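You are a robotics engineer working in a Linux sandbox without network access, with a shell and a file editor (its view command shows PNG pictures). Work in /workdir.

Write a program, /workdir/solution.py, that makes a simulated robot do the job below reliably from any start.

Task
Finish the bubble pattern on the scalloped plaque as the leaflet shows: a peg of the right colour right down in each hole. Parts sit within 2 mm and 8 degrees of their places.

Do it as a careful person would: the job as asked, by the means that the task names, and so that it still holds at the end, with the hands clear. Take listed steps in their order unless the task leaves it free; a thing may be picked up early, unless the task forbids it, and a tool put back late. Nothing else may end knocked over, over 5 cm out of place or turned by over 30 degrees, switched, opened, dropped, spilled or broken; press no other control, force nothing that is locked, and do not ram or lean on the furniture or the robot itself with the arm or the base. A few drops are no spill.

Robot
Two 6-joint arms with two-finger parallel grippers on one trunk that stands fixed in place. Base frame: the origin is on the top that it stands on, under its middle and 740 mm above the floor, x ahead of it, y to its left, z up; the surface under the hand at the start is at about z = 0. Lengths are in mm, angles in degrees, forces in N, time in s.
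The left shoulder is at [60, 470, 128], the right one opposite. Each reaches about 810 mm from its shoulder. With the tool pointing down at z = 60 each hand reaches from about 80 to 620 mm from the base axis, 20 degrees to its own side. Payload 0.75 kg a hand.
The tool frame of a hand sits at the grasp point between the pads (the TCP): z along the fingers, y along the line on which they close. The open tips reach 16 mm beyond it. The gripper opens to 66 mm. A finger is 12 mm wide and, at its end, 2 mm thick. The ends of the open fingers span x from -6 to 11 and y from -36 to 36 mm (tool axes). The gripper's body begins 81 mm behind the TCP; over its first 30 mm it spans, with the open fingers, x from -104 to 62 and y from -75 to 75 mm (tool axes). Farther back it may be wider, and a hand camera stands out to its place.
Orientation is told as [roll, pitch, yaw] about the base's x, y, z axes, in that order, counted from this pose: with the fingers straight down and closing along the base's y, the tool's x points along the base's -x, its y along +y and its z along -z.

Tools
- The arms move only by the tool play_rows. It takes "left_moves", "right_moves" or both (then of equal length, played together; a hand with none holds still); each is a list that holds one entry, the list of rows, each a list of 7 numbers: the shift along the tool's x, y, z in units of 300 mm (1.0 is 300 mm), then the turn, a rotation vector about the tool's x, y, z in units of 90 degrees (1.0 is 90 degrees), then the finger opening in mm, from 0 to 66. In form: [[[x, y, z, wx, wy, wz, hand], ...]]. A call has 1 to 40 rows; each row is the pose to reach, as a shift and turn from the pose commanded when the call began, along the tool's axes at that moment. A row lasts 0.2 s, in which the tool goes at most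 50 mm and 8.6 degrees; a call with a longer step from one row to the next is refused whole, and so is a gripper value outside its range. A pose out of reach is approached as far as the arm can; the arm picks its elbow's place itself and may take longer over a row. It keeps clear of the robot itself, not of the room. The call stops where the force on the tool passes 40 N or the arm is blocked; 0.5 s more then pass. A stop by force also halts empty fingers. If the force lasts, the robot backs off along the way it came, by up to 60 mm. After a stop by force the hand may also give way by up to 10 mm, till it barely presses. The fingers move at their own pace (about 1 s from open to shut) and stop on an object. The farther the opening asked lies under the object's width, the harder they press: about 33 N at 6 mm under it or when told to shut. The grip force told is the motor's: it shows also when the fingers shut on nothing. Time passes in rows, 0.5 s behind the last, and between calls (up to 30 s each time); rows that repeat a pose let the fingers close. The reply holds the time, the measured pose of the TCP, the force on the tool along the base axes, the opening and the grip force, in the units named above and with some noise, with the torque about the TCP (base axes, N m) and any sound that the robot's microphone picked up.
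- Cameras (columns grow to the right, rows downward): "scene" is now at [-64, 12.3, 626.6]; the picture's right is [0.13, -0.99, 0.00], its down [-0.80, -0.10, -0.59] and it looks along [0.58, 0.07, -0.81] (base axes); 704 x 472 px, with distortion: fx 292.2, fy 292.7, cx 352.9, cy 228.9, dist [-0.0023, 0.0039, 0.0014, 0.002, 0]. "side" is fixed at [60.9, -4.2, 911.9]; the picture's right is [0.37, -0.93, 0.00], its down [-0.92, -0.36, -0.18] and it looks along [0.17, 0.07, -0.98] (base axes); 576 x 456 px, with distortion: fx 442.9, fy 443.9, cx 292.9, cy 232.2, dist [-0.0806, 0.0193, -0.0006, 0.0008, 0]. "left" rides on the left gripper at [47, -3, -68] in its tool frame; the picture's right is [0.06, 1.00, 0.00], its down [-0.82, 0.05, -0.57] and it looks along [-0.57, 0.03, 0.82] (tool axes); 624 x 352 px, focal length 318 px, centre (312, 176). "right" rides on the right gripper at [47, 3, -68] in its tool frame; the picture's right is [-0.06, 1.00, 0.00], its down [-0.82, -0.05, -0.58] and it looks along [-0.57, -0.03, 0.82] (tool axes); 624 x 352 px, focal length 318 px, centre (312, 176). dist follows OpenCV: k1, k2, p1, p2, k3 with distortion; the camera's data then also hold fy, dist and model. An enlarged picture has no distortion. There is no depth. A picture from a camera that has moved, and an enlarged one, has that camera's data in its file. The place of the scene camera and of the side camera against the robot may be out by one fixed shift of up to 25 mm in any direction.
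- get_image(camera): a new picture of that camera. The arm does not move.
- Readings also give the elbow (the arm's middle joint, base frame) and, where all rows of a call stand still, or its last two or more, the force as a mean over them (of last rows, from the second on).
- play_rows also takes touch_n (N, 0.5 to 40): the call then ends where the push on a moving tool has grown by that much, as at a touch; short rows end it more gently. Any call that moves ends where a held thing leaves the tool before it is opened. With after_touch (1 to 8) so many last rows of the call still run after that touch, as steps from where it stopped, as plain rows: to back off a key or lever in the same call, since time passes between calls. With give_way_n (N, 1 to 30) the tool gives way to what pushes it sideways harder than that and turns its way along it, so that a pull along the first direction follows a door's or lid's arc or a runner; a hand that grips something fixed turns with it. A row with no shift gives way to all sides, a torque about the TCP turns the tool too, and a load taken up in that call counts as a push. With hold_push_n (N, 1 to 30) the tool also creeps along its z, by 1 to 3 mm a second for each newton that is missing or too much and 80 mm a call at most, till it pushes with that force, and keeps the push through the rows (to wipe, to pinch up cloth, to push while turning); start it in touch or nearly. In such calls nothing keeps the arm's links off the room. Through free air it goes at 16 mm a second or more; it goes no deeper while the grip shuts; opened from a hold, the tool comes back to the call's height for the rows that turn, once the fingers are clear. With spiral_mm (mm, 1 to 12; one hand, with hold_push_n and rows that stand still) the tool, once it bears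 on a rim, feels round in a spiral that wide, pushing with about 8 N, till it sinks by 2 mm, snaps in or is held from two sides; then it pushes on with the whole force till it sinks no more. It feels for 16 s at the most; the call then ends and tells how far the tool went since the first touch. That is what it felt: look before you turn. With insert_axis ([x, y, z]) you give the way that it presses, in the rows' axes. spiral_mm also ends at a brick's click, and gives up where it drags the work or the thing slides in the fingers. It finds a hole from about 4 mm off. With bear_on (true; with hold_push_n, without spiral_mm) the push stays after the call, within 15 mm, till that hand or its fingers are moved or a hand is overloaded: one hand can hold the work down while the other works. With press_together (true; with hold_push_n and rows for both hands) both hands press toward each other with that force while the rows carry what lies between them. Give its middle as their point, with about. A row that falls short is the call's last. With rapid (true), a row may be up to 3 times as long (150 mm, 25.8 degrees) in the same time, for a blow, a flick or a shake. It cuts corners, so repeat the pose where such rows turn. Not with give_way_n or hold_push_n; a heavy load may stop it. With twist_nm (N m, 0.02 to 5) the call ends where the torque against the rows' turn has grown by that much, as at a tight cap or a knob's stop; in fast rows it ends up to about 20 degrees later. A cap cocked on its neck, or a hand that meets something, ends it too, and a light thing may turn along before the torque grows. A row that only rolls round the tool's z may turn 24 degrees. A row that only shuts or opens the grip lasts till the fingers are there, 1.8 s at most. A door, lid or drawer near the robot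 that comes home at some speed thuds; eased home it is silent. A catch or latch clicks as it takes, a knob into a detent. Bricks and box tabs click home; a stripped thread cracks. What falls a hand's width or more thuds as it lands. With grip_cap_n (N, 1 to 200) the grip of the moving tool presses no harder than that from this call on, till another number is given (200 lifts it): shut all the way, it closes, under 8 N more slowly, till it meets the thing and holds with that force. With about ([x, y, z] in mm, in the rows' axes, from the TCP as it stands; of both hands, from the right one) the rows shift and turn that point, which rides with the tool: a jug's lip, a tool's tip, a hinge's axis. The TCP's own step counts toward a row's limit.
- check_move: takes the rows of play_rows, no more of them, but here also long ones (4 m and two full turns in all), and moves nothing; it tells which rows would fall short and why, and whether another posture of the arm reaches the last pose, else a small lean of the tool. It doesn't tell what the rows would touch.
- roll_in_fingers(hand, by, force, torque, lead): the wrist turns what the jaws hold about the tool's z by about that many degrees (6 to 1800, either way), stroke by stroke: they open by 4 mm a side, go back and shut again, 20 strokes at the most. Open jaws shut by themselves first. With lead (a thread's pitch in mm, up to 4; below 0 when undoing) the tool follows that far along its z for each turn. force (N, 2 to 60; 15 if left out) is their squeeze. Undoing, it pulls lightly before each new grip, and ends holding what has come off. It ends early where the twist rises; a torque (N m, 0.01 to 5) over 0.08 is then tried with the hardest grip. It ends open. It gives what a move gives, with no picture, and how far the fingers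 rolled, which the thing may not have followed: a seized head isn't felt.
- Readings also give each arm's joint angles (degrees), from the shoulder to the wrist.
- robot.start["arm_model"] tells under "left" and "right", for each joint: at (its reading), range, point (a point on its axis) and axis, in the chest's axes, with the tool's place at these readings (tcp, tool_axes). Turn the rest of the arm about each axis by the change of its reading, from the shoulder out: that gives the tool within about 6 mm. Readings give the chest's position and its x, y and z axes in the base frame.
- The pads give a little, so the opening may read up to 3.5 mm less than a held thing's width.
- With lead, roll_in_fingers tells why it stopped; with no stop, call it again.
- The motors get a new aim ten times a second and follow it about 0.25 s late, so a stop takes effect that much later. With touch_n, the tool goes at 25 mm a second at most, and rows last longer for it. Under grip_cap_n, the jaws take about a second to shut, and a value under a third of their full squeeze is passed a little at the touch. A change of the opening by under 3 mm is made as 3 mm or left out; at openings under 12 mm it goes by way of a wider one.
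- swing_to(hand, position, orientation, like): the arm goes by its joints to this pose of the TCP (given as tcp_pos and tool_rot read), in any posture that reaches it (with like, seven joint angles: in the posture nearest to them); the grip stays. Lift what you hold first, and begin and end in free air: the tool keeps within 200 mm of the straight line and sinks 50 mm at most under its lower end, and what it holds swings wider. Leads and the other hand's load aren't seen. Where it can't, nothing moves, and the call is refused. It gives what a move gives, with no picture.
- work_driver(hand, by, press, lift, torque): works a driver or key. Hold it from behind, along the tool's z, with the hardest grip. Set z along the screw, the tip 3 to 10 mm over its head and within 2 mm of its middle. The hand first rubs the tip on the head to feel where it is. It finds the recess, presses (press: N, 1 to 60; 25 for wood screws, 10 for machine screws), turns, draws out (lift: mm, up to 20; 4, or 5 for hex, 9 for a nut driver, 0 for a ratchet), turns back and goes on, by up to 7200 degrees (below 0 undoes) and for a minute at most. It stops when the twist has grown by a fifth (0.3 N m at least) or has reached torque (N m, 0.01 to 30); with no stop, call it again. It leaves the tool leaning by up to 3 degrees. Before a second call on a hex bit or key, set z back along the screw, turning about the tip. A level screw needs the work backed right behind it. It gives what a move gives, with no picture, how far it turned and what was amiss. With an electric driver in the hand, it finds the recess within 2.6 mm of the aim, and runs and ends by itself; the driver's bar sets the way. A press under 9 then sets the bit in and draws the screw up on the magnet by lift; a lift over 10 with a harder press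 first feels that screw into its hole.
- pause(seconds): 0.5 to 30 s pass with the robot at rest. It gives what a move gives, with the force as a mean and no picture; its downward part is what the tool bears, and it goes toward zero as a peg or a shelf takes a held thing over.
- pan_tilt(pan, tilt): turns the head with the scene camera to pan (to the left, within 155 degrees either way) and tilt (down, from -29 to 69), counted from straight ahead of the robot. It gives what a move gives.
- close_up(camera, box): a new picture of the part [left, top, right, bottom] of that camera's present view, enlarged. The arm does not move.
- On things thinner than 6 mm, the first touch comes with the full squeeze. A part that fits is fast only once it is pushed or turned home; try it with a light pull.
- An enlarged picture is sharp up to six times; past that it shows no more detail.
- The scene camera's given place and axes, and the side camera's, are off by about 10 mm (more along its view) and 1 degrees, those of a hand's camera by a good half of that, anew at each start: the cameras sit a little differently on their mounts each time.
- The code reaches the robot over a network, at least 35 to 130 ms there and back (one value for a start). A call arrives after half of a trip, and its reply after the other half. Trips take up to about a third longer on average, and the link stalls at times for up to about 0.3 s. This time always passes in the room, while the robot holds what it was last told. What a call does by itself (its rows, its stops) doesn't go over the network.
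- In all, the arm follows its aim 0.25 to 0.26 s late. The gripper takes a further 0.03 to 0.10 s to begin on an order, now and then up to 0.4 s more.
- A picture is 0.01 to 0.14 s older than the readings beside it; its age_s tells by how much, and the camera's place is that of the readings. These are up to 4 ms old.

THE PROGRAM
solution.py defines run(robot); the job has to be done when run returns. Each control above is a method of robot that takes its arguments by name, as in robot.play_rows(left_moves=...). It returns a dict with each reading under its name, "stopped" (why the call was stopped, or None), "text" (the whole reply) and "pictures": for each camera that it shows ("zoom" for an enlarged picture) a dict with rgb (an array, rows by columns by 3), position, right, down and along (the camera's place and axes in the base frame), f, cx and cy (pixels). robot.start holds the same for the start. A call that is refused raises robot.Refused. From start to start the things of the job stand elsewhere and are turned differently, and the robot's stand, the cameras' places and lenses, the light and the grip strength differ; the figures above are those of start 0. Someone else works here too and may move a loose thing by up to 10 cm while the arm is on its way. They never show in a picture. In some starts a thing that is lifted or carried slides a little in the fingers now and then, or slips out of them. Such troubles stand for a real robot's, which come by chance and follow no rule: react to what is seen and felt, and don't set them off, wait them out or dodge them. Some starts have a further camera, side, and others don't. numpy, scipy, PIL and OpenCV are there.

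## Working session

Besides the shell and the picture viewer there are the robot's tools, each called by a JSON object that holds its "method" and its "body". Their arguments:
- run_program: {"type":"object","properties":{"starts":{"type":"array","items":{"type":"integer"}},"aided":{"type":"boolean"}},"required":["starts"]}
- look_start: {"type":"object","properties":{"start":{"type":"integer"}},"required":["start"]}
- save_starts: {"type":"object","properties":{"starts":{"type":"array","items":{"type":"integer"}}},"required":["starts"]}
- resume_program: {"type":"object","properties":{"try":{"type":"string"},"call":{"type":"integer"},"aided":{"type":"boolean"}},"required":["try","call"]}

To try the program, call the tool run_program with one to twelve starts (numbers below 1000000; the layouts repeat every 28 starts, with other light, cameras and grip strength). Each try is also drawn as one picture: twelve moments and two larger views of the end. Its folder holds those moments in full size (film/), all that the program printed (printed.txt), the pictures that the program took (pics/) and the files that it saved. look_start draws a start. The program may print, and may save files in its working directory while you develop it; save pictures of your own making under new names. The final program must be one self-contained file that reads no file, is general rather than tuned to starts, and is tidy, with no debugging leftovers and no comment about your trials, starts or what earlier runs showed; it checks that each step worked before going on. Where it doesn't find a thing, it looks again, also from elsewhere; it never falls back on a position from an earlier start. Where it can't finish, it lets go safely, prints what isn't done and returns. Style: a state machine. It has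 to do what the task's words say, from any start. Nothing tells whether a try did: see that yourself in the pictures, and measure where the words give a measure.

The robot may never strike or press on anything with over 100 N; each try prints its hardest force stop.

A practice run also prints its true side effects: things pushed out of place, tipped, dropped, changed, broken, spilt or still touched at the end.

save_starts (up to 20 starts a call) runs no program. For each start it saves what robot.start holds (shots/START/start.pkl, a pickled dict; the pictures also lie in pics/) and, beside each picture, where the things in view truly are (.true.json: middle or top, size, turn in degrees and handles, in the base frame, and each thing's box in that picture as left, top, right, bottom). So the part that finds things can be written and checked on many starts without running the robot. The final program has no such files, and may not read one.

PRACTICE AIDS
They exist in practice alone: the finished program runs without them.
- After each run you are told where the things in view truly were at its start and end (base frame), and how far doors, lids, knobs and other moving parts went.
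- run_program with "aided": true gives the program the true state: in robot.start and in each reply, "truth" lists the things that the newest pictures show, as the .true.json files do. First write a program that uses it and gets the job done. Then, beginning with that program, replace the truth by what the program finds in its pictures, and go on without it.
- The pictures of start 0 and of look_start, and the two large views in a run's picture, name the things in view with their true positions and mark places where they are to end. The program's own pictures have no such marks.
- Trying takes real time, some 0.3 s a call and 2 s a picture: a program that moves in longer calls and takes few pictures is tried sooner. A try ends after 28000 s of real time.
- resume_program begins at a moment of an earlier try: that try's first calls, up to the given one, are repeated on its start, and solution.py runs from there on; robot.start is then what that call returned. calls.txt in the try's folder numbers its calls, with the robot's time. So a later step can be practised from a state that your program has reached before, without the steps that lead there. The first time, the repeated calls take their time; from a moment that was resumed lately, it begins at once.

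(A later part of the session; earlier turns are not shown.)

{"method": "run_program", "body": {"starts": [14,20,28,58,65,66,78,80,82], "aided": true}}

```text
start 14: the program ran to its end; ended at 649 s after 372 calls; force stops 0; side effects: none; picture: runs/026_start14/film.png
truly, at the start (base frame, mm): scalloped plaque middle [266.0, -86.0, 9.0], turned -89.0 degrees; blue bubble peg middle [206.0, 160.0, 20.0], turned -69.0 degrees; blue bubble peg middle [176.0, -401.0, 12.0], turned -65.0 degrees; blue bubble peg middle [304.0, 149.0, 20.0], turned -69.0 degrees; red bubble peg middle [247.0, 176.0, 19.0], turned -69.0 degrees; red bubble peg middle [311.0, -276.0, 19.0], turned -87.0 degrees; red bubble peg middle [345.0, 165.0, 19.0], turned -69.0 degrees; red bubble peg middle [270.0, -324.0, 19.0], turned -87.0 degrees; green bubble peg middle [258.0, 53.0, 12.0], turned 83.0 degrees; green bubble peg middle [223.0, -280.0, 20.0], turned -87.0 degrees; green bubble peg middle [355.0, -274.0, 20.0], turned -87.0 degrees; pink bubble peg middle [329.0, 208.0, 21.0], turned -69.0 degrees; pink bubble peg middle [265.0, -222.0, 13.0], turned 1.0 degrees; pink bubble peg middle [288.0, 192.0, 21.0], turned -69.0 degrees; yellow bubble peg middle [313.0, -322.0, 20.0], turned -87.0 degrees; yellow bubble peg middle [222.0, 117.0, 20.0], turned -69.0 degrees
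truly, at the end (base frame, mm): scalloped plaque middle [266.0, -86.0, 9.0], turned -89.0 degrees; blue bubble peg middle [335.0, -61.0, 17.0], turned -37.0 degrees; blue bubble peg middle [328.0, -128.0, 17.0], turned -5.0 degrees; blue bubble peg middle [314.0, -93.0, 17.0], turned -85.0 degrees; red bubble peg middle [305.0, -37.0, 16.0], turned -76.0 degrees; red bubble peg middle [278.0, -106.0, 16.0], turned -60.0 degrees; red bubble peg middle [283.0, -68.0, 16.0], turned -88.0 degrees; red bubble peg middle [292.0, -141.0, 16.0], turned -67.0 degrees; green bubble peg middle [261.0, -34.0, 17.0], turned 73.0 degrees; green bubble peg middle [248.0, -135.0, 17.0], turned -77.0 degrees; green bubble peg middle [242.0, -83.0, 17.0], turned -66.0 degrees; pink bubble peg middle [204.0, -81.0, 18.0], turned -108.0 degrees; pink bubble peg middle [206.0, -128.0, 18.0], turned 7.0 degrees; pink bubble peg middle [216.0, -35.0, 18.0], turned -86.0 degrees; yellow bubble peg middle [314.0, -322.0, 20.0], turned -87.0 degrees; drop holder middle [291.0, -301.0, 9.0], turned -88.0 degrees
646 Done: every hole has its peg.
pecks 13 inspect 0 cpu 41 pics 126

start 20: the program ran to its end; ended at 780 s after 409 calls; force stops 0; side effects: none; picture: runs/026_start20/film.png
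truly, at the start (base frame, mm): scalloped plaque middle [270.0, -42.0, 9.0], turned -87.0 degrees; blue bubble peg middle [300.0, 252.0, 20.0], turned -116.0 degrees; blue bubble peg middle [156.0, -389.0, 12.0], turned -117.0 degrees; blue bubble peg middle [359.0, 172.0, 20.0], turned -116.0 degrees; red bubble peg middle [340.0, 232.0, 19.0], turned -116.0 degrees; red bubble peg middle [411.0, -72.0, 11.0], turned -37.0 degrees; red bubble peg middle [398.0, 152.0, 19.0], turned -116.0 degrees; red bubble peg middle [273.0, -294.0, 19.0], turned -88.0 degrees; green bubble peg middle [214.0, 119.0, 12.0], turned 106.0 degrees; green bubble peg middle [228.0, -249.0, 20.0], turned -88.0 degrees; green bubble peg middle [360.0, -245.0, 20.0], turned -88.0 degrees; pink bubble peg middle [419.0, 194.0, 21.0], turned -116.0 degrees; pink bubble peg middle [173.0, -187.0, 13.0], turned -106.0 degrees; pink bubble peg middle [379.0, 213.0, 21.0], turned -116.0 degrees; yellow bubble peg middle [317.0, -292.0, 20.0], turned -88.0 degrees; drop holder middle [295.0, -270.0, 9.0], turned -88.0 degrees
truly, at the end (base frame, mm): scalloped plaque middle [270.0, -41.0, 9.0], turned -87.0 degrees; blue bubble peg middle [317.0, -46.0, 17.0], turned -70.0 degrees; blue bubble peg middle [333.0, -81.0, 17.0], turned -39.0 degrees; blue bubble peg middle [337.0, -14.0, 17.0], turned -77.0 degrees; red bubble peg middle [285.0, -22.0, 16.0], turned -138.0 degrees; red bubble peg middle [308.0, 9.0, 16.0], turned 57.0 degrees; red bubble peg middle [282.0, -61.0, 16.0], turned -97.0 degrees; red bubble peg middle [297.0, -96.0, 16.0], turned -68.0 degrees; green bubble peg middle [262.0, 11.0, 17.0], turned 108.0 degrees; green bubble peg middle [253.0, -91.0, 17.0], turned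 -79.0 degrees; green bubble peg middle [245.0, -39.0, 17.0], turned -61.0 degrees; pink bubble peg middle [207.0, -38.0, 18.0], turned -161.0 degrees; pink bubble peg middle [212.0, -85.0, 18.0], turned -109.0 degrees; pink bubble peg middle [218.0, 8.0, 18.0], turned -155.0 degrees; yellow bubble peg middle [317.0, -292.0, 20.0], turned -88.0 degrees; drop holder middle [294.0, -270.0, 9.0], turned -88.0 degrees
287 PICK: the red peg is no longer there
777 Done: every hole has its peg.
pecks 13 inspect 1 cpu 51 pics 144

start 28: the program ran to its end; ended at 743 s after 423 calls; force stops 0; side effects: none; picture: runs/026_start28/film.png
truly, at the start (base frame, mm): scalloped plaque middle [313.0, 66.0, 9.0], turned -82.0 degrees; blue bubble peg middle [236.0, 277.0, 20.0], turned -70.0 degrees; blue bubble peg middle [97.0, -141.0, 12.0], turned -123.0 degrees; blue bubble peg middle [334.0, 263.0, 20.0], turned -70.0 degrees; red bubble peg middle [277.0, 292.0, 19.0], turned -70.0 degrees; red bubble peg middle [314.0, -119.0, 19.0], turned -78.0 degrees; red bubble peg middle [375.0, 278.0, 19.0], turned -70.0 degrees; red bubble peg middle [280.0, -173.0, 19.0], turned -78.0 degrees; green bubble peg middle [293.0, 249.0, 20.0], turned -70.0 degrees; green bubble peg middle [228.0, -137.0, 20.0], turned -78.0 degrees; green bubble peg middle [357.0, -110.0, 20.0], turned -78.0 degrees; pink bubble peg middle [360.0, 322.0, 21.0], turned -70.0 degrees; pink bubble peg middle [253.0, -57.0, 13.0], turned -62.0 degrees; pink bubble peg middle [319.0, 307.0, 21.0], turned -70.0 degrees; yellow bubble peg middle [323.0, -164.0, 20.0], turned -78.0 degrees; drop holder middle [297.0, -146.0, 9.0], turned -78.0 degrees
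truly, at the end (base frame, mm): scalloped plaque middle [313.0, 66.0, 9.0], turned -82.0 degrees; blue bubble peg middle [360.0, 67.0, 17.0], turned -83.0 degrees; blue bubble peg middle [379.0, 33.0, 17.0], turned 177.0 degrees; blue bubble peg middle [378.0, 100.0, 17.0], turned -21.0 degrees; red bubble peg middle [327.0, 87.0, 16.0], turned -85.0 degrees; red bubble peg middle [327.0, 48.0, 16.0], turned -69.0 degrees; red bubble peg middle [346.0, 121.0, 16.0], turned -90.0 degrees; red bubble peg middle [345.0, 15.0, 16.0], turned -68.0 degrees; green bubble peg middle [300.0, 118.0, 17.0], turned -84.0 degrees; green bubble peg middle [302.0, 15.0, 17.0], turned -81.0 degrees; green bubble peg middle [288.0, 66.0, 17.0], turned -69.0 degrees; pink bubble peg middle [250.0, 64.0, 18.0], turned -111.0 degrees; pink bubble peg middle [259.0, 17.0, 18.0], turned -25.0 degrees; pink bubble peg middle [257.0, 111.0, 18.0], turned -98.0 degrees; drop holder middle [305.0, 277.0, 9.0], turned -70.0 degrees; yellow bubble peg middle [251.0, 233.0, 20.0], turned -70.0 degrees
740 Done: every hole has its peg.
pecks 13 inspect 1 cpu 56 pics 156

start 58: the program ran to its end; ended at 649 s after 369 calls; force stops 0; side effects: none; picture: runs/026_start58/film.png
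truly, at the start (base frame, mm): scalloped plaque middle [209.0, 85.0, 9.0], turned -83.0 degrees; blue bubble peg middle [102.0, 316.0, 20.0], turned -77.0 degrees; blue bubble peg middle [52.0, -191.0, 12.0], turned -69.0 degrees; blue bubble peg middle [198.0, 291.0, 20.0], turned -77.0 degrees; red bubble peg middle [145.0, 326.0, 19.0], turned -77.0 degrees; red bubble peg middle [204.0, -60.0, 11.0], turned -114.0 degrees; red bubble peg middle [241.0, 302.0, 19.0], turned -77.0 degrees; red bubble peg middle [211.0, -190.0, 19.0], turned -81.0 degrees; green bubble peg middle [155.0, 281.0, 20.0], turned -77.0 degrees; green bubble peg middle [161.0, -151.0, 20.0], turned -81.0 degrees; green bubble peg middle [291.0, -130.0, 20.0], turned -81.0 degrees; pink bubble peg middle [231.0, 346.0, 21.0], turned -77.0 degrees; pink bubble peg middle [204.0, -144.0, 21.0], turned -81.0 degrees; pink bubble peg middle [188.0, 336.0, 21.0], turned -77.0 degrees; plaque leaflet middle [447.0, 3.0, 133.0], turned -89.0 degrees; yellow bubble peg middle [255.0, -182.0, 20.0], turned -81.0 degrees
truly, at the end (base frame, mm): scalloped plaque middle [209.0, 85.0, 9.0], turned -83.0 degrees; blue bubble peg middle [257.0, 84.0, 17.0], turned -69.0 degrees; blue bubble peg middle [275.0, 49.0, 17.0], turned 168.0 degrees; blue bubble peg middle [275.0, 117.0, 17.0], turned -142.0 degrees; red bubble peg middle [244.0, 138.0, 16.0], turned -81.0 degrees; red bubble peg middle [222.0, 66.0, 16.0], turned -117.0 degrees; red bubble peg middle [224.0, 105.0, 16.0], turned -91.0 degrees; red bubble peg middle [240.0, 32.0, 16.0], turned -75.0 degrees; green bubble peg middle [199.0, 137.0, 17.0], turned -80.0 degrees; green bubble peg middle [196.0, 35.0, 17.0], turned -76.0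 degrees; green bubble peg middle [185.0, 86.0, 17.0], turned -55.0 degrees; pink bubble peg middle [147.0, 85.0, 18.0], turned -112.0 degrees; pink bubble peg middle [154.0, 38.0, 18.0], turned -87.0 degrees; pink bubble peg middle [155.0, 131.0, 18.0], turned -115.0 degrees; drop holder middle [172.0, 308.0, 9.0], turned -77.0 degrees; yellow bubble peg middle [255.0, -182.0, 20.0], turned -81.0 degrees
646 Done: every hole has its peg.
pecks 13 inspect 0 cpu 40 pics 126

start 65: the program ran to its end; ended at 676 s after 384 calls; force stops 0; side effects: none; picture: runs/026_start65/film.png
truly, at the start (base frame, mm): scalloped plaque middle [215.0, -13.0, 9.0], turned -93.0 degrees; blue bubble peg middle [180.0, 188.0, 20.0], turned -66.0 degrees; blue bubble peg middle [19.0, -162.0, 12.0], turned 171.0 degrees; blue bubble peg middle [279.0, 181.0, 20.0], turned -66.0 degrees; red bubble peg middle [220.0, 205.0, 19.0], turned -66.0 degrees; red bubble peg middle [289.0, -226.0, 19.0], turned -115.0 degrees; red bubble peg middle [319.0, 198.0, 19.0], turned -66.0 degrees; red bubble peg middle [229.0, -249.0, 19.0], turned -115.0 degrees; green bubble peg middle [239.0, 163.0, 20.0], turned -66.0 degrees; green bubble peg middle [209.0, -189.0, 20.0], turned -115.0 degrees; green bubble peg middle [329.0, -245.0, 20.0], turned -115.0 degrees; pink bubble peg middle [301.0, 241.0, 21.0], turned -66.0 degrees; pink bubble peg middle [249.0, -208.0, 21.0], turned -115.0 degrees; pink bubble peg middle [261.0, 223.0, 21.0], turned -66.0 degrees; yellow bubble peg middle [269.0, -268.0, 20.0], turned -115.0 degrees; drop holder middle [259.0, -238.0, 9.0], turned -115.0 degrees
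truly, at the end (base frame, mm): scalloped plaque middle [215.0, -13.0, 9.0], turned -93.0 degrees; blue bubble peg middle [286.0, 7.0, 17.0], turned 7.0 degrees; blue bubble peg middle [273.0, -59.0, 17.0], turned -165.0 degrees; blue bubble peg middle [261.0, -23.0, 17.0], turned -73.0 degrees; red bubble peg middle [258.0, 33.0, 16.0], turned -73.0 degrees; red bubble peg middle [225.0, -34.0, 16.0], turned -84.0 degrees; red bubble peg middle [233.0, 4.0, 16.0], turned -104.0 degrees; red bubble peg middle [236.0, -70.0, 16.0], turned -100.0 degrees; green bubble peg middle [213.0, 40.0, 17.0], turned -81.0 degrees; green bubble peg middle [193.0, -61.0, 17.0], turned -98.0 degrees; green bubble peg middle [191.0, -8.0, 17.0], turned -84.0 degrees; pink bubble peg middle [153.0, -3.0, 18.0], turned -95.0 degrees; pink bubble peg middle [152.0, -51.0, 18.0], turned -113.0 degrees; pink bubble peg middle [168.0, 41.0, 18.0], turned -88.0 degrees; yellow bubble peg middle [268.0, -268.0, 20.0], turned -115.0 degrees; drop holder middle [258.0, -238.0, 9.0], turned -115.0 degrees
673 Done: every hole has its peg.
pecks 13 inspect 0 cpu 38 pics 127

start 66: the program ran to its end; ended at 673 s after 371 calls; force stops 0; side effects: none; picture: runs/026_start66/film.png
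truly, at the start (base frame, mm): scalloped plaque middle [300.0, 81.0, 9.0], turned -85.0 degrees; blue bubble peg middle [224.0, 327.0, 20.0], turned -88.0 degrees; blue bubble peg middle [106.0, -178.0, 12.0], turned -179.0 degrees; blue bubble peg middle [314.0, 284.0, 20.0], turned -88.0 degrees; red bubble peg middle [268.0, 328.0, 19.0], turned -88.0 degrees; red bubble peg middle [339.0, -129.0, 19.0], turned -91.0 degrees; red bubble peg middle [358.0, 285.0, 19.0], turned -88.0 degrees; red bubble peg middle [294.0, -174.0, 19.0], turned -91.0 degrees; green bubble peg middle [270.0, 282.0, 20.0], turned -88.0 degrees; green bubble peg middle [251.0, -127.0, 20.0], turned -91.0 degrees; green bubble peg middle [383.0, -130.0, 20.0], turned -91.0 degrees; pink bubble peg middle [356.0, 331.0, 21.0], turned -88.0 degrees; pink bubble peg middle [342.0, -77.0, 13.0], turned 9.0 degrees; pink bubble peg middle [312.0, 330.0, 21.0], turned -88.0 degrees; yellow bubble peg middle [338.0, -175.0, 20.0], turned -91.0 degrees; drop holder middle [316.0, -151.0, 9.0], turned -91.0 degrees
truly, at the end (base frame, mm): scalloped plaque middle [300.0, 81.0, 9.0], turned -85.0 degrees; blue bubble peg middle [348.0, 78.0, 17.0], turned -109.0 degrees; blue bubble peg middle [364.0, 42.0, 17.0], turned -59.0 degrees; blue bubble peg middle [368.0, 111.0, 17.0], turned -52.0 degrees; red bubble peg middle [316.0, 100.0, 16.0], turned -108.0 degrees; red bubble peg middle [313.0, 62.0, 16.0], turned -73.0 degrees; red bubble peg middle [336.0, 133.0, 16.0], turned -109.0 degrees; red bubble peg middle [329.0, 27.0, 16.0], turned -80.0 degrees; green bubble peg middle [291.0, 133.0, 17.0], turned -96.0 degrees; green bubble peg middle [285.0, 30.0, 17.0], turned -84.0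 degrees; green bubble peg middle [275.0, 83.0, 17.0], turned -72.0 degrees; pink bubble peg middle [238.0, 82.0, 18.0], turned -121.0 degrees; pink bubble peg middle [243.0, 35.0, 18.0], turned 4.0 degrees; pink bubble peg middle [247.0, 129.0, 18.0], turned -121.0 degrees; drop holder middle [291.0, 307.0, 9.0], turned -88.0 degrees; yellow bubble peg middle [226.0, 281.0, 20.0], turned -88.0 degrees
669 Done: every hole has its peg.
pecks 13 inspect 0 cpu 44 pics 128

start 78: the program ran to its end; ended at 667 s after 372 calls; force stops 0; side effects: none; picture: runs/026_start78/film.png
truly, at the start (base frame, mm): scalloped plaque middle [335.0, -34.0, 9.0], turned -79.0 degrees; blue bubble peg middle [273.0, 216.0, 20.0], turned -105.0 degrees; blue bubble peg middle [285.0, -386.0, 12.0], turned 139.0 degrees; blue bubble peg middle [346.0, 149.0, 20.0], turned -105.0 degrees; red bubble peg middle [316.0, 204.0, 19.0], turned -105.0 degrees; red bubble peg middle [383.0, -228.0, 19.0], turned -85.0 degrees; red bubble peg middle [389.0, 137.0, 19.0], turned -105.0 degrees; red bubble peg middle [343.0, -277.0, 19.0], turned -85.0 degrees; green bubble peg middle [304.0, 160.0, 20.0], turned -105.0 degrees; green bubble peg middle [295.0, -236.0, 20.0], turned -85.0 degrees; green bubble peg middle [427.0, -223.0, 20.0], turned -85.0 degrees; pink bubble peg middle [401.0, 182.0, 21.0], turned -105.0 degrees; pink bubble peg middle [339.0, -232.0, 21.0], turned -85.0 degrees; pink bubble peg middle [358.0, 193.0, 21.0], turned -105.0 degrees; yellow bubble peg middle [387.0, -273.0, 20.0], turned -85.0 degrees; drop holder middle [363.0, -252.0, 9.0], turned -85.0 degrees
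truly, at the end (base frame, mm): scalloped plaque middle [335.0, -34.0, 9.0], turned -79.0 degrees; blue bubble peg middle [382.0, -31.0, 17.0], turned -109.0 degrees; blue bubble peg middle [403.0, -65.0, 17.0], turned 106.0 degrees; blue bubble peg middle [398.0, 4.0, 17.0], turned 143.0 degrees; red bubble peg middle [348.0, -13.0, 16.0], turned -116.0 degrees; red bubble peg middle [370.0, -84.0, 16.0], turned -72.0 degrees; red bubble peg middle [365.0, 22.0, 16.0], turned -116.0 degrees; red bubble peg middle [350.0, -52.0, 16.0], turned -57.0 degrees; green bubble peg middle [320.0, 17.0, 17.0], turned -104.0 degrees; green bubble peg middle [325.0, -86.0, 17.0], turned -66.0 degrees; green bubble peg middle [311.0, -35.0, 17.0], turned -60.0 degrees; pink bubble peg middle [273.0, -39.0, 18.0], turned -136.0 degrees; pink bubble peg middle [284.0, -85.0, 18.0], turned -64.0 degrees; pink bubble peg middle [276.0, 7.0, 18.0], turned -123.0 degrees; yellow bubble peg middle [387.0, -273.0, 20.0], turned -85.0 degrees; drop holder middle [363.0, -252.0, 9.0], turned -85.0 degrees
664 Done: every hole has its peg.
pecks 13 inspect 0 cpu 42 pics 128

start 80: the program ran to its end; ended at 784 s after 411 calls; force stops 0; side effects: none; picture: runs/026_start80/film.png
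truly, at the start (base frame, mm): scalloped plaque middle [305.0, -25.0, 9.0], turned -103.0 degrees; blue bubble peg middle [292.0, 244.0, 20.0], turned -100.0 degrees; blue bubble peg middle [151.0, -274.0, 12.0], turned -96.0 degrees; blue bubble peg middle [371.0, 184.0, 20.0], turned -100.0 degrees; red bubble peg middle [335.0, 237.0, 19.0], turned -100.0 degrees; red bubble peg middle [374.0, -181.0, 11.0], turned 137.0 degrees; red bubble peg middle [415.0, 177.0, 19.0], turned -100.0 degrees; red bubble peg middle [318.0, -268.0, 19.0], turned -90.0 degrees; green bubble peg middle [328.0, 192.0, 20.0], turned -100.0 degrees; green bubble peg middle [274.0, -222.0, 20.0], turned -90.0 degrees; green bubble peg middle [406.0, -222.0, 20.0], turned -90.0 degrees; pink bubble peg middle [422.0, 222.0, 21.0], turned -100.0 degrees; pink bubble peg middle [331.0, -185.0, 13.0], turned 158.0 degrees; pink bubble peg middle [379.0, 230.0, 21.0], turned -100.0 degrees; yellow bubble peg middle [284.0, 199.0, 20.0], turned -100.0 degrees; drop holder middle [353.0, 211.0, 9.0], turned -100.0 degrees
truly, at the end (base frame, mm): scalloped plaque middle [305.0, -25.0, 9.0], turned -103.0 degrees; blue bubble peg middle [378.0, -17.0, 17.0], turned -69.0 degrees; blue bubble peg middle [355.0, -81.0, 17.0], turned -98.0 degrees; blue bubble peg middle [349.0, -43.0, 17.0], turned -119.0 degrees; red bubble peg middle [326.0, -11.0, 16.0], turned -121.0 degrees; red bubble peg middle [312.0, -48.0, 16.0], turned 123.0 degrees; red bubble peg middle [355.0, 13.0, 16.0], turned -107.0 degrees; red bubble peg middle [317.0, -86.0, 16.0], turned -71.0 degrees; green bubble peg middle [312.0, 27.0, 17.0], turned -126.0 degrees; green bubble peg middle [276.0, -69.0, 17.0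], turned -77.0 degrees; green bubble peg middle [283.0, -17.0, 17.0], turned -64.0 degrees; pink bubble peg middle [246.0, -6.0, 18.0], turned -129.0 degrees; pink bubble peg middle [237.0, -52.0, 18.0], turned 122.0 degrees; pink bubble peg middle [269.0, 36.0, 18.0], turned -123.0 degrees; yellow bubble peg middle [361.0, -268.0, 20.0], turned -90.0 degrees; drop holder middle [339.0, -245.0, 9.0], turned -90.0 degrees
209 MEASURE: no blue peg is at [ 148. -275.]
780 Done: every hole has its peg.
pecks 13 inspect 1 cpu 51 pics 143

start 82: the program ran to its end; ended at 647 s after 378 calls; force stops 0; side effects: none; picture: runs/026_start82/film.png
truly, at the start (base frame, mm): scalloped plaque middle [264.0, -27.0, 9.0], turned -76.0 degrees; blue bubble peg middle [267.0, 207.0, 20.0], turned -72.0 degrees; blue bubble peg middle [229.0, -373.0, 12.0], turned -43.0 degrees; blue bubble peg middle [365.0, 190.0, 20.0], turned -72.0 degrees; red bubble peg middle [309.0, 221.0, 19.0], turned -72.0 degrees; red bubble peg middle [340.0, -236.0, 19.0], turned -85.0 degrees; red bubble peg middle [407.0, 204.0, 19.0], turned -72.0 degrees; red bubble peg middle [300.0, -286.0, 19.0], turned -85.0 degrees; green bubble peg middle [323.0, 177.0, 20.0], turned -72.0 degrees; green bubble peg middle [253.0, -244.0, 20.0], turned -85.0 degrees; green bubble peg middle [384.0, -233.0, 20.0], turned -85.0 degrees; pink bubble peg middle [393.0, 247.0, 21.0], turned -72.0 degrees; pink bubble peg middle [296.0, -240.0, 21.0], turned -85.0 degrees; pink bubble peg middle [351.0, 234.0, 21.0], turned -72.0 degrees; yellow bubble peg middle [281.0, 163.0, 20.0], turned -72.0 degrees; yellow bubble peg middle [344.0, -282.0, 20.0], turned -85.0 degrees
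truly, at the end (base frame, mm): scalloped plaque middle [264.0, -26.0, 9.0], turned -76.0 degrees; blue bubble peg middle [311.0, -22.0, 17.0], turned -84.0 degrees; blue bubble peg middle [333.0, -54.0, 17.0], turned -57.0 degrees; blue bubble peg middle [325.0, 14.0, 17.0], turned -154.0 degrees; red bubble peg middle [276.0, -5.0, 16.0], turned -77.0 degrees; red bubble peg middle [301.0, -75.0, 16.0], turned -67.0 degrees; red bubble peg middle [292.0, 31.0, 16.0], turned -87.0 degrees; red bubble peg middle [279.0, -43.0, 16.0], turned -64.0 degrees; green bubble peg middle [247.0, 23.0, 17.0], turned -77.0 degrees; green bubble peg middle [257.0, -78.0, 17.0], turned -75.0 degrees; green bubble peg middle [240.0, -28.0, 17.0], turned -53.0 degrees; pink bubble peg middle [203.0, -35.0, 18.0], turned -119.0 degrees; pink bubble peg middle [215.0, -81.0, 18.0], turned -67.0 degrees; pink bubble peg middle [204.0, 12.0, 18.0], turned -100.0 degrees; yellow bubble peg middle [344.0, -282.0, 20.0], turned -85.0 degrees; drop holder middle [320.0, -261.0, 9.0], turned -85.0 degrees
644 Done: every hole has its peg.
pecks 13 inspect 0 cpu 39 pics 127
```

```bash
cd /workdir; ls; wc -l src/*.py; cat dev/mk.sh; cat dev/hook2.py
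```

```text
dev
pics
runs
shots
solution.py
src
start0
  183 src/a_geom.py
  183 src/b_arm.py
  169 src/c_plaque.py
  292 src/d_pegs.py
  191 src/e_room.py
  178 src/f_plan.py
  436 src/g_job.py
 1632 total
#!/bin/bash
# usage: mk.sh [clean | experiment.py]
cd /workdir
if [ "$1" = clean ]; then cat src/[a-g]_*.py > solution.py; else cat src/[a-g]_*.py dev/hook2.py $1 > solution.py; fi
python3 -c "import ast;ast.parse(open('solution.py').read())"; python3 -m pyflakes solution.py 2>/dev/null | head


# ---------------------------------------------------------------- development hooks
import pickle as _pickle, traceback as _tb, time as _time
np.set_printoptions(precision=1, suppress=True, linewidth=200)
LOG, NOTES, OUT, TRUTH = [], [], [], {}
_print = print


def say(*a):
    OUT.append(" ".join(str(x) for x in a))


def print(*a):
    say("!!", *a); _print(round(SPY[0].last["t"]), *a)


class Spy:
    def __init__(self, robot):
        self._r = robot
        self.start, self.Refused = robot.start, robot.Refused
        self.last = robot.start

    def __getattr__(self, name):
        f = getattr(self._r, name)

        def call(**kw):
            r = f(**kw)
            d = {k: v for k, v in r.items() if k != "pictures"}
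            d["pictures"] = {k: {a: b for a, b in v.items() if a != "rgb"} for k, v in r.get("pictures", {}).items()}
            for k, v in r.get("pictures", {}).items():
                d["pictures"][k]["png"] = cv2.imencode(".png", np.ascontiguousarray(v["rgb"]))[1]
            d["call"], d["args"] = name, kw
            LOG.append(d)
            if "t" in r:
                self.last = r
            if r.get("stopped"):
                say("   STOP", len(LOG) - 1, r["stopped"])
            for l in r["text"].split("\n"):
                if "heard" in l or "sound" in l or "out of reach" in l or "short" in l: say("   TEXT", len(LOG) - 1, l[:200])
            return r
        return call


SPY = []


def pp(p):
    return None if p is None else (p.rot.copy(), p.pos.copy())


def pg(p):
    return None if p is None else (p.colour, p.pose.rot.copy(), p.pose.pos.copy())


def note(tag, **kw):
    NOTES.append(dict(tag=tag, at=len(LOG), **kw))


def true_near(colour, p):
    T = [t for d in LOG[-3:] for t in d.get("truth", []) if t["name"].startswith(colour)]
    if not T: return ""
    t = min(T[::-1], key=lambda t: np.linalg.norm(np.array(t["centre"]) - p))
    return f"[true {t['centre']} tilt {t['tilt']}]"


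def tilt(p):
    return f"tilt {angle_between(p.axis, UP):.0f}@{bearing(p.axis):.0f}"


_View = View.__init__
def _vi(self, picture):
    _View(self, picture); self.index = len(LOG) - 1
View.__init__ = _vi
_Patch = Patch.__init__
def _pi(self, view, target):
    _Patch(self, view, target); self.source = (view.index, pp(view.pose), np.array(target, float))
Patch.__init__ = _pi

_identify = Room.identify
def _id(self, colour, patches):
    peg, sure = _identify(self, colour, patches)
    note("identify", colour=colour, patches=[p.source for p in patches], peg=pg(peg), sure=sure, plaque=pp(self.plaque), holders=[(pp(f), h) for f, h in self.holders])
    say("   identify", len(NOTES) - 1, len(patches), sure, *(("None",) if peg is None else (peg.middle, tilt(peg), true_near(colour, peg.middle))))
    return peg, sure
Room.identify = _id

_locate = locate
def locate(peg, view, level=None):
    seen, clear = _locate(peg, view, level)
    note("locate", peg=pg(peg), seen=pg(seen), view=(view.index, pp(view.pose)), level=level, clear=clear, state=STATE[0])
    if STATE[0] != "survey": say("   locate", len(NOTES) - 1, "shift", seen.middle - peg.middle, f"clear {clear:.2f}", true_near(peg.colour, peg.middle) if STATE[0] != "pick" else "")
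    return seen, clear

_orientations = orientations
def orientations(peg, patches, within=180.0):
    found = _orientations(peg, patches, within)
    note("orient", peg=pg(peg), patches=[p.source for p in patches], within=within, found=[(s, pg(p)) for s, p in found], state=STATE[0])
    say("   orient", len(NOTES) - 1, *[f"{s:.0f}:{tilt(p)} z{p.middle[2]:.0f}" for s, p in sorted(found, key=lambda f: -f[0])[:3]])
    return found

_fit_arms = fit_arms
def fit_arms(shots, plaque):
    plaque, miss = _fit_arms(shots, plaque)
    say("   calib", [sum(a.side == s for a, _ in shots) for s in ("left", "right")], f"rms {miss:.2f}", plaque.pos, *[f"{a.zero_error}{a.mount_error}" for a in dict.fromkeys(a for a, _ in shots)])
    return plaque, miss

def _sight(name):
    f = getattr(Sighting, name)
    def g(self, *a):
        camera = f(self, *a)
        note("plaque", view=(self.view.index, pp(self.view.pose)), expected=pp(a[0] if a else None), camera=pp(camera), state=STATE[0])
        if STATE[0] != "calibrate" or camera is None: say("   plaque", len(NOTES) - 1, name, len(self.pixels), "spots", None if camera is None else (len(self.marks), int(INNER[self.marks].sum()), (self.view.pose @ camera.inverse()).pos, round(angle_between((self.view.pose @ camera.inverse()).rot[:, 2], UP), 1)))
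        return camera
    setattr(Sighting, name, g)
_sight("search"); _sight("confirm")

_move = Arm.move
def _mv(self, *poses, **kw):
    _move(self, *poses, **kw)
    if STATE[0] in ("pick", "insert", "hand_over"):
        e = (self.tool @ TIPS - poses[-1] @ TIPS) @ rot_z(self.radial(self.tool.pos))
        say("     move", len(LOG) - 1, f"z {(poses[-1] @ TIPS)[2]:.1f} miss", e, "F", np.array(self.robot.last[self.side + "_wrist_force"]), "w", self.width)
Arm.move = _mv

STATE = [""]
def _wrap(name):
    f = getattr(Job, name)
    def g(self):
        STATE[0] = name; t0 = _time.process_time()
        say(f"{name.upper()} call {len(LOG)} t {self.robot.last['t']:.0f}", self.arm.side, *((self.peg.colour, self.peg.middle) if name in ("measure",) else ()),
            *(("held", self.held.pos, self.held.rot[:, 2] * 57.3, "hole", self.hole) if self.held is not None else ()))
        out = f(self)
        if name in ("survey", "search"): say("   filled", sorted(self.room.filled), "loose", [(p.colour[:2], *p.middle.round().astype(int).tolist()) for p in self.room.loose], "holders", len(self.room.holders), "leaflet", self.room.leaflet and self.room.leaflet.pos)
        if name == "measure" and out is State.PICK: say("   grasp", "stem" if self.by_stem else "head", f"lean {angle_between(self.grasp.rot[:, 2], -self.peg.axis):.0f}", self.arm.solve(self.grasp).round())
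        return out
    setattr(Job, name, g)
for _s in State:
    _wrap(_s.name.lower())


def run(robot):
    SPY.append(Spy(robot))
    job = Job(SPY[0])
    try:
        globals().get("drive", Job.run)(job)
    except Exception:
        print(_tb.format_exc())
    T = SPY[0].last
    _print("pecks", sum(l.startswith("INSERT") for l in OUT), "inspect", sum(l.startswith("INSPECT") for l in OUT), "cpu", round(_time.process_time()), "pics", sum(bool(d["pictures"]) for d in LOG))
    open("trace.txt", "w").write("\n".join(OUT))
    _pickle.dump({"start": robot.start, "log": LOG, "notes": NOTES}, open("log.pkl", "wb"))
```

```bash
cd /workdir; cat src/a_geom.py src/b_arm.py
```

```text
import copy
import enum
import functools
import heapq
import itertools

import cv2
import numpy as np
from scipy import ndimage
from scipy.optimize import least_squares
from scipy.spatial.distance import cdist
from scipy.spatial.transform import Rotation

# ---------------------------------------------------------------- geometry

UP = np.array([0.0, 0.0, 1.0])
TOOL_DOWN = np.diag([-1.0, 1.0, -1.0])
TIPS = np.array([0.0, 0.0, 16.0])


def unit(v):
    return np.asarray(v, float) / max(np.linalg.norm(v), 1e-9)


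def rot_y(deg):
    c, s = np.cos(np.radians(deg)), np.sin(np.radians(deg))
    return np.array([[c, 0, s], [0, 1, 0], [-s, 0, c]])


def rot_z(deg):
    c, s = np.cos(np.radians(deg)), np.sin(np.radians(deg))
    return np.array([[c, -s, 0], [s, c, 0], [0, 0, 1]])


def rot_vec(deg):
    """Rotation matrix of a rotation vector given in degrees."""
    return cv2.Rodrigues(np.radians(np.asarray(deg, float)))[0]


def vec_of(rot):
    """Rotation vector, in degrees, of a rotation matrix."""
    return Rotation.from_matrix(rot).as_rotvec(degrees=True)


def wrap(deg):
    return (deg + 180.0) % 360.0 - 180.0


def bearing(v):
    return float(np.degrees(np.arctan2(v[1], v[0])))


def angle_between(a, b):
    return float(np.degrees(np.arccos(np.clip(unit(a) @ unit(b), -1, 1))))


def tool_axes(heading, lean=0.0):
    """Tool pointing down with its camera looking along `heading`; `lean` swings the tips that way."""
    return rot_z(heading) @ rot_y(-lean) @ TOOL_DOWN


class Pose:
    """A rigid frame: `rot` holds its axes as columns and `pos` is its origin."""

    def __init__(self, rot, pos):
        self.rot, self.pos = np.asarray(rot, float), np.asarray(pos, float)

    def __matmul__(self, other):
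        if isinstance(other, Pose):
            return Pose(self.rot @ other.rot, self.rot @ other.pos + self.pos)
        return np.asarray(other, float) @ self.rot.T + self.pos

    def inverse(self):
        return Pose(self.rot.T, -self.rot.T @ self.pos)

    def shifted(self, by):
        return Pose(self.rot, self.pos + by)

    def nudged(self, step):
        """The frame turned by step[:3] (degrees) and shifted by step[3:], both in its own axes."""
        return self @ Pose(rot_vec(step[:3]), step[3:])

    def towards(self, other, part):
        turn = vec_of(self.rot.T @ other.rot)
        return Pose(self.rot @ rot_vec(turn * part), self.pos + (other.pos - self.pos) * part)


class View:
    """A picture with its pinhole camera."""

    def __init__(self, picture):
        self.rgb = picture["rgb"]
        self.focal = np.array([picture["f"], picture.get("fy", picture["f"])], float)
        self.centre = np.array([picture["cx"], picture["cy"]], float) - 0.5
        axes = np.array([picture["right"], picture["down"], picture["along"]], float).T
        self.told = Pose(Rotation.from_matrix(axes).as_matrix(), picture["position"])
        self.pose = self.told

    def project(self, points, pose=None):
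        pose = pose or self.pose
        local = (np.asarray(points, float) - pose.pos) @ pose.rot
        return local[..., :2] / np.maximum(local[..., 2:], 1.0) * self.focal + self.centre

    def depth(self, points, pose=None):
        pose = pose or self.pose
        return (np.asarray(points, float) - pose.pos) @ pose.rot[:, 2]

    def rays(self, pixels, pose=None):
        flat = (np.asarray(pixels, float) - self.centre) / self.focal
        return np.concatenate([flat, np.ones_like(flat[..., :1])], -1) @ (pose or self.pose).rot.T

    def on_level(self, pixels, z, pose=None):
        pose = pose or self.pose
        rays = self.rays(pixels, pose)
        return pose.pos + rays * ((z - pose.pos[2]) / np.minimum(rays[..., 2:], -1e-3))

    def shows(self, pixels, margin=0):
        height, width = self.rgb.shape[:2]
        u, v = pixels[..., 0], pixels[..., 1]
        return (u >= margin) & (u <= width - 1 - margin) & (v >= margin) & (v <= height - 1 - margin)


def box_round(middle, half, size):
    """A box with the picture's proportions that holds the given half sizes and lies within the picture."""
    size = np.array(size, float)
    half = size * np.clip(np.max(half / size), 1 / 12, 1 / 2)
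    middle = np.clip(middle, half, size - half)
    return np.r_[middle - half, middle + half].clip(0, np.tile(size, 2)).tolist()


class Kinematics:
    """Closed-form model of one arm, sized from the robot's own description of it."""

    def __init__(self, start, side):
        model = start["arm_model"][side]
        used = [0, 1, 3, 4, 5, 6]
        points, at = np.array(model["point"])[used], np.array(model["at"])[used]
        mirror = float(np.sign(model["axis"][0][2]))
        self.signs = np.array([mirror, 1, 1, mirror, 1, mirror])
        self.limits = np.array(model["range"], float)[used]
        self.shoulder = points[1] + UP * start["chest position"][2]
        upper = rot_z(-mirror * at[0]) @ (points[2] - points[1])
        self.upper = np.linalg.norm(upper)
        self.crank = np.degrees(np.arctan2(upper[0], upper[2])) - at[1]
        self.fore = np.linalg.norm(points[4] - points[2])
        self.hand = np.linalg.norm(np.array(model["tcp"]) - points[4])

    def links(self, q):
        """Elbow, wrist and tool pose at the joint angles q."""
        a = q * self.signs
        waist = rot_z(a[0])
        elbow = self.shoulder + waist @ rot_y(a[1] + self.crank)[:, 2] * self.upper
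        fore = waist @ rot_y(a[1] + a[2])
        wrist = elbow + fore[:, 2] * self.fore
        tool = fore @ rot_z(a[3]) @ rot_y(a[4]) @ rot_z(a[5])
        return elbow, wrist, Pose(tool, wrist + tool[:, 2] * self.hand)

    def forward(self, q):
        return self.links(q)[2]

    def inverse(self, pose, flipped=False):
        """Elbow-up joint angles for a tool pose, or None where the wrist is out of reach."""
        reach = pose.pos - pose.rot[:, 2] * self.hand - self.shoulder
        span = np.linalg.norm(reach)
        bend = (span ** 2 - self.upper ** 2 - self.fore ** 2) / (2 * self.upper * self.fore)
        if abs(bend) > 1:
            return None
        bend = np.arccos(bend)
        rise = np.arctan2(np.hypot(*reach[:2]), reach[2])
        rise -= np.arctan2(self.fore * np.sin(bend), self.upper + self.fore * np.cos(bend))
        waist, rise, bend = bearing(reach), np.degrees(rise), np.degrees(bend)
        rest = (rot_z(waist) @ rot_y(rise + bend)).T @ pose.rot
        way = -1.0 if flipped else 1.0
        pitch = way * np.degrees(np.arccos(np.clip(rest[2, 2], -1, 1)))
        roll = bearing(way * rest[:2, 2])
        spin = bearing((-way * rest[2, 0], way * rest[2, 1]))
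        return np.array([waist, rise - self.crank, bend + self.crank, roll, pitch, spin]) * self.signs

    def jacobian(self, q):
        """Shift (mm) and turn (degrees) of the tool for one degree at each joint."""
        here = self.forward(q)
        moved = [self.forward(q + step * 0.01) for step in np.eye(6)]
        return np.array([np.r_[m.pos - here.pos, vec_of(m.rot @ here.rot.T)] for m in moved]).T / 0.01


# ---------------------------------------------------------------- arms

class Trouble(Exception):
    """A step did not go as planned."""


class Arm:
    """One arm, steered in true poses: it allows for its joints' zero errors, sag and friction."""

    STILL = np.array([0.03, 0.03, 0.04, 0.10, 0.10, 0.30])
    LOW = np.array([-175.0, -60.0, 18.0, -150.0, 14.0, -172.0])
    HIGH = np.array([175.0, 95.0, 155.0, 150.0, 123.0, 172.0])
    ELBOW_ROOM = {"left": 200.0, "right": 45.0}

    def __init__(self, robot, side):
        self.robot, self.side = robot, side
        self.kin = Kinematics(robot.start, side)
        self.outward = float(np.sign(self.kin.shoulder[1]))
        self.low = np.maximum(self.LOW, self.kin.limits[:, 0] + 3)
        self.high = np.minimum(self.HIGH, self.kin.limits[:, 1] - 3)
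        self.zero_error, self.mount_error = np.zeros(6), np.zeros(6)
        self.bias, self.drag, self.heading = np.zeros(6), np.zeros(6), np.zeros(6)
        self.opening, self.partner = 66.0, None
        self.read(robot.start)
        self.lens = View(robot.start["pictures"][side])
        self.mount = self.kin.forward(self.joints).inverse() @ self.lens.told
        self.aim, self.aim_known = self.kin.forward(self.joints), False

    def read(self, reply):
        """Takes the joint angles from a reply, sharpened by its finer reading of the tool."""
        q = np.delete(np.array(reply[self.side + "_joint angles"], float), 2)
        rot = Rotation.from_euler("xyz", reply[self.side + "_tool_rot"], degrees=True).as_matrix() @ TOOL_DOWN
        model = self.kin.forward(q)
        gap = np.r_[reply[self.side + "_tcp_pos"] - model.pos, vec_of(rot @ model.rot.T)]
        weight = np.repeat([10.0, 16.0], 3)
        system = np.vstack([self.kin.jacobian(q) * weight[:, None], np.eye(6) * 25.0])
        self.joints = q + np.linalg.lstsq(system, np.r_[gap * weight, np.zeros(6)], rcond=None)[0]
        self.width = reply[self.side + "_gripper_width"]

    def pose_at(self, q):
        return self.kin.forward(q + self.zero_error)

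    @property
    def tool(self):
        return self.pose_at(self.joints)

    def radial(self, point):
        """The bearing of a point from this arm's shoulder."""
        return bearing(point - self.kin.shoulder)

    def solve(self, pose):
        """Joint readings at which the tool truly has this pose and the elbow is clear of the wall, or None."""
        q = self.kin.inverse(pose)
        if q is None:
            return None
        q = q - self.zero_error
        behind = self.kin.upper * np.sin(np.radians(-q[1])) * np.sin(np.radians(q[0]))
        return q if (q > self.low).all() and (q < self.high).all() and behind < self.ELBOW_ROOM[self.side] else None

    def joints_for(self, pose):
        q = self.solve(pose)
        if q is None:
            raise Trouble(f"the {self.side} arm cannot reach {pose.pos.round()}")
        return q

    def lag(self, q, heading):
        """How far past their command the joints come to rest at q when they arrive going the given ways."""
        elbow, wrist, tool = self.kin.links(q)
        middles = np.array([self.kin.shoulder + elbow, elbow + wrist, wrist + tool.pos]) / 2
        load = np.linalg.norm((middles - self.kin.shoulder)[:, :2], axis=1).sum() / 400 - 2
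        sag = np.array([0, 1.1 + 0.545 * load, 0.5, 0, 0, 0]) + self.bias
        friction = np.array([0.23, 0.7 + 0.245 * load, 0.45, 0.05, 0.1, 0.2]) + self.drag
        return sag - friction * heading

    def lead(self, q, heading):
        return self.kin.forward(q - self.lag(q, heading))

    def learn(self, heading, moved):
        """Refines sag and friction from where the joints that moved have come to rest."""
        commanded = self.kin.inverse(self.aim)
        if commanded is not None and self.aim_known:
            miss = 0.22 * np.clip(self.joints - commanded - self.lag(self.joints, heading), -1, 1) * moved
            self.bias, self.drag = np.clip(self.bias + miss, -3, 3), np.clip(self.drag - miss * heading, -0.6, 1)

    def play(self, commands, **options):
        """Sends commanded poses as rows; tells whether all of them were carried out."""
        for first in range(0, len(commands), 40):
            part = commands[first:first + 40]
            steps = [self.aim.inverse() @ pose for pose in part]
            rows = [[*(step.pos / 300), *(vec_of(step.rot) / 90), self.opening] for step in steps]
            reply = self.robot.play_rows(**{self.side + "_moves": [np.array(rows, float).tolist()]}, **options)
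            self.read(reply)
            self.aim = part[-1]
            if reply["stopped"] or "out of reach" in reply["text"]:
                self.aim, self.aim_known = self.kin.forward(self.joints), False
                return False
        return True

    def stride(self, start, end):
        """Length of a move between two postures, roughly in mm."""
        a, b = self.pose_at(start), self.pose_at(end)
        return max(np.linalg.norm(b @ TIPS - a @ TIPS), 3 * np.abs(end - start).max())

    def waypoints(self, corners, pace):
        """Postures between the corners, at most `pace` apart and ever closer toward the end."""
        lengths = [self.stride(a, b) for a, b in zip(corners, corners[1:])]
        for index, (start, end, length) in enumerate(zip(corners, corners[1:], lengths)):
            done, beyond = 0.0, sum(lengths[index + 1:])
            while (done := done + min(pace, 0.45 * (length - done + beyond) + 0.8)) < length:
                yield start + (end - start) * done / length
            yield end

    def follow(self, postures, pace=25.0, free=True):
        """Moves evenly through the postures, `pace` mm to a row; `free` says that nothing will be touched."""
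        commands, heading, last, before = [self.aim], self.heading.copy(), self.joints, self.joints
        for q in self.waypoints([self.joints, *postures], pace):
            going = np.abs(q - last) > self.STILL
            heading, last = np.where(going, np.sign(q - last), heading), np.where(going, q, last)
            commands += in_rows(commands[-1], self.lead(last, heading))
        if not self.play(commands[1:]):
            raise Trouble(f"the {self.side} arm was stopped on its way")
        if free:
            self.learn(heading, np.abs(self.joints - before) > 2 * self.STILL)
        self.heading = heading

    def move(self, *poses, **options):
        self.follow([self.joints_for(pose) for pose in poses], **options)

    def swing(self, q):
        """Goes to a posture in free air by the joints, which also makes the commanded pose known."""
        self.heading = np.sign(q - self.joints)
        aim = self.lead(q, self.heading)
        angles = Rotation.from_matrix(aim.rot @ TOOL_DOWN).as_euler("xyz", degrees=True)
        reply = self.robot.swing_to(hand=self.side, position=aim.pos.tolist(), orientation=angles.tolist(),
                                    like=np.insert(q, 2, 0.0).tolist())
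        self.read(reply)
        self.aim, self.aim_known = aim, not reply["stopped"]
        if reply["stopped"]:
            self.aim = self.kin.forward(self.joints)
            raise Trouble(f"the {self.side} arm was stopped on its way")

    def grip(self, opening, rows=2):
        self.opening = float(opening)
        self.play([self.aim] * rows)

    def funnel(self, goal, point, distance, back=UP):
        """The goal drawn back along `back`, on a slant along which no joint stands still or reverses."""
        across = rot_z(self.radial(point))[:, 1]
        turn = rot_vec(-0.25 * distance * across)
        return Pose(turn @ goal.rot, point + turn @ (goal.pos - point) + distance * (back + 0.2 * self.outward * across))

    def camera_pose(self, q, zero_error, mount_error):
        return self.kin.forward(q + zero_error) @ self.mount.nudged(mount_error)

    @property
    def camera(self):
        return self.camera_pose(self.joints, self.zero_error, self.mount_error)

    def look(self, box=None):
        if box is None:
            view = View(self.robot.get_image(camera=self.side)["pictures"][self.side])
        else:
            view = View(self.robot.close_up(camera=self.side, box=box)["pictures"]["zoom"])
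        view.joints, view.pose = self.joints, self.camera
        return view

    def look_at(self, point, radius=30.0):
        """An enlarged picture of what lies within `radius` of a point."""
        half = radius * self.lens.focal / max(self.lens.depth(point, self.camera), 40.0)
        return self.look(box_round(self.lens.project(point, self.camera), half, self.lens.rgb.shape[1::-1]))

    def facing(self, point, rot, distance):
        """The tool pose with these axes in which the camera looks straight at a point."""
        return Pose(rot, point - rot @ (self.mount.nudged(self.mount_error) @ (UP * distance)))


def in_rows(start, end):
    """Poses from start to end in steps that one row may take."""
    turn = np.linalg.norm(vec_of(start.rot.T @ end.rot))
    count = int(max(np.linalg.norm(end.pos - start.pos) / 48.0, turn / 8.4)) + 1
    return [start.towards(end, index / count) for index in range(1, count + 1)]
```

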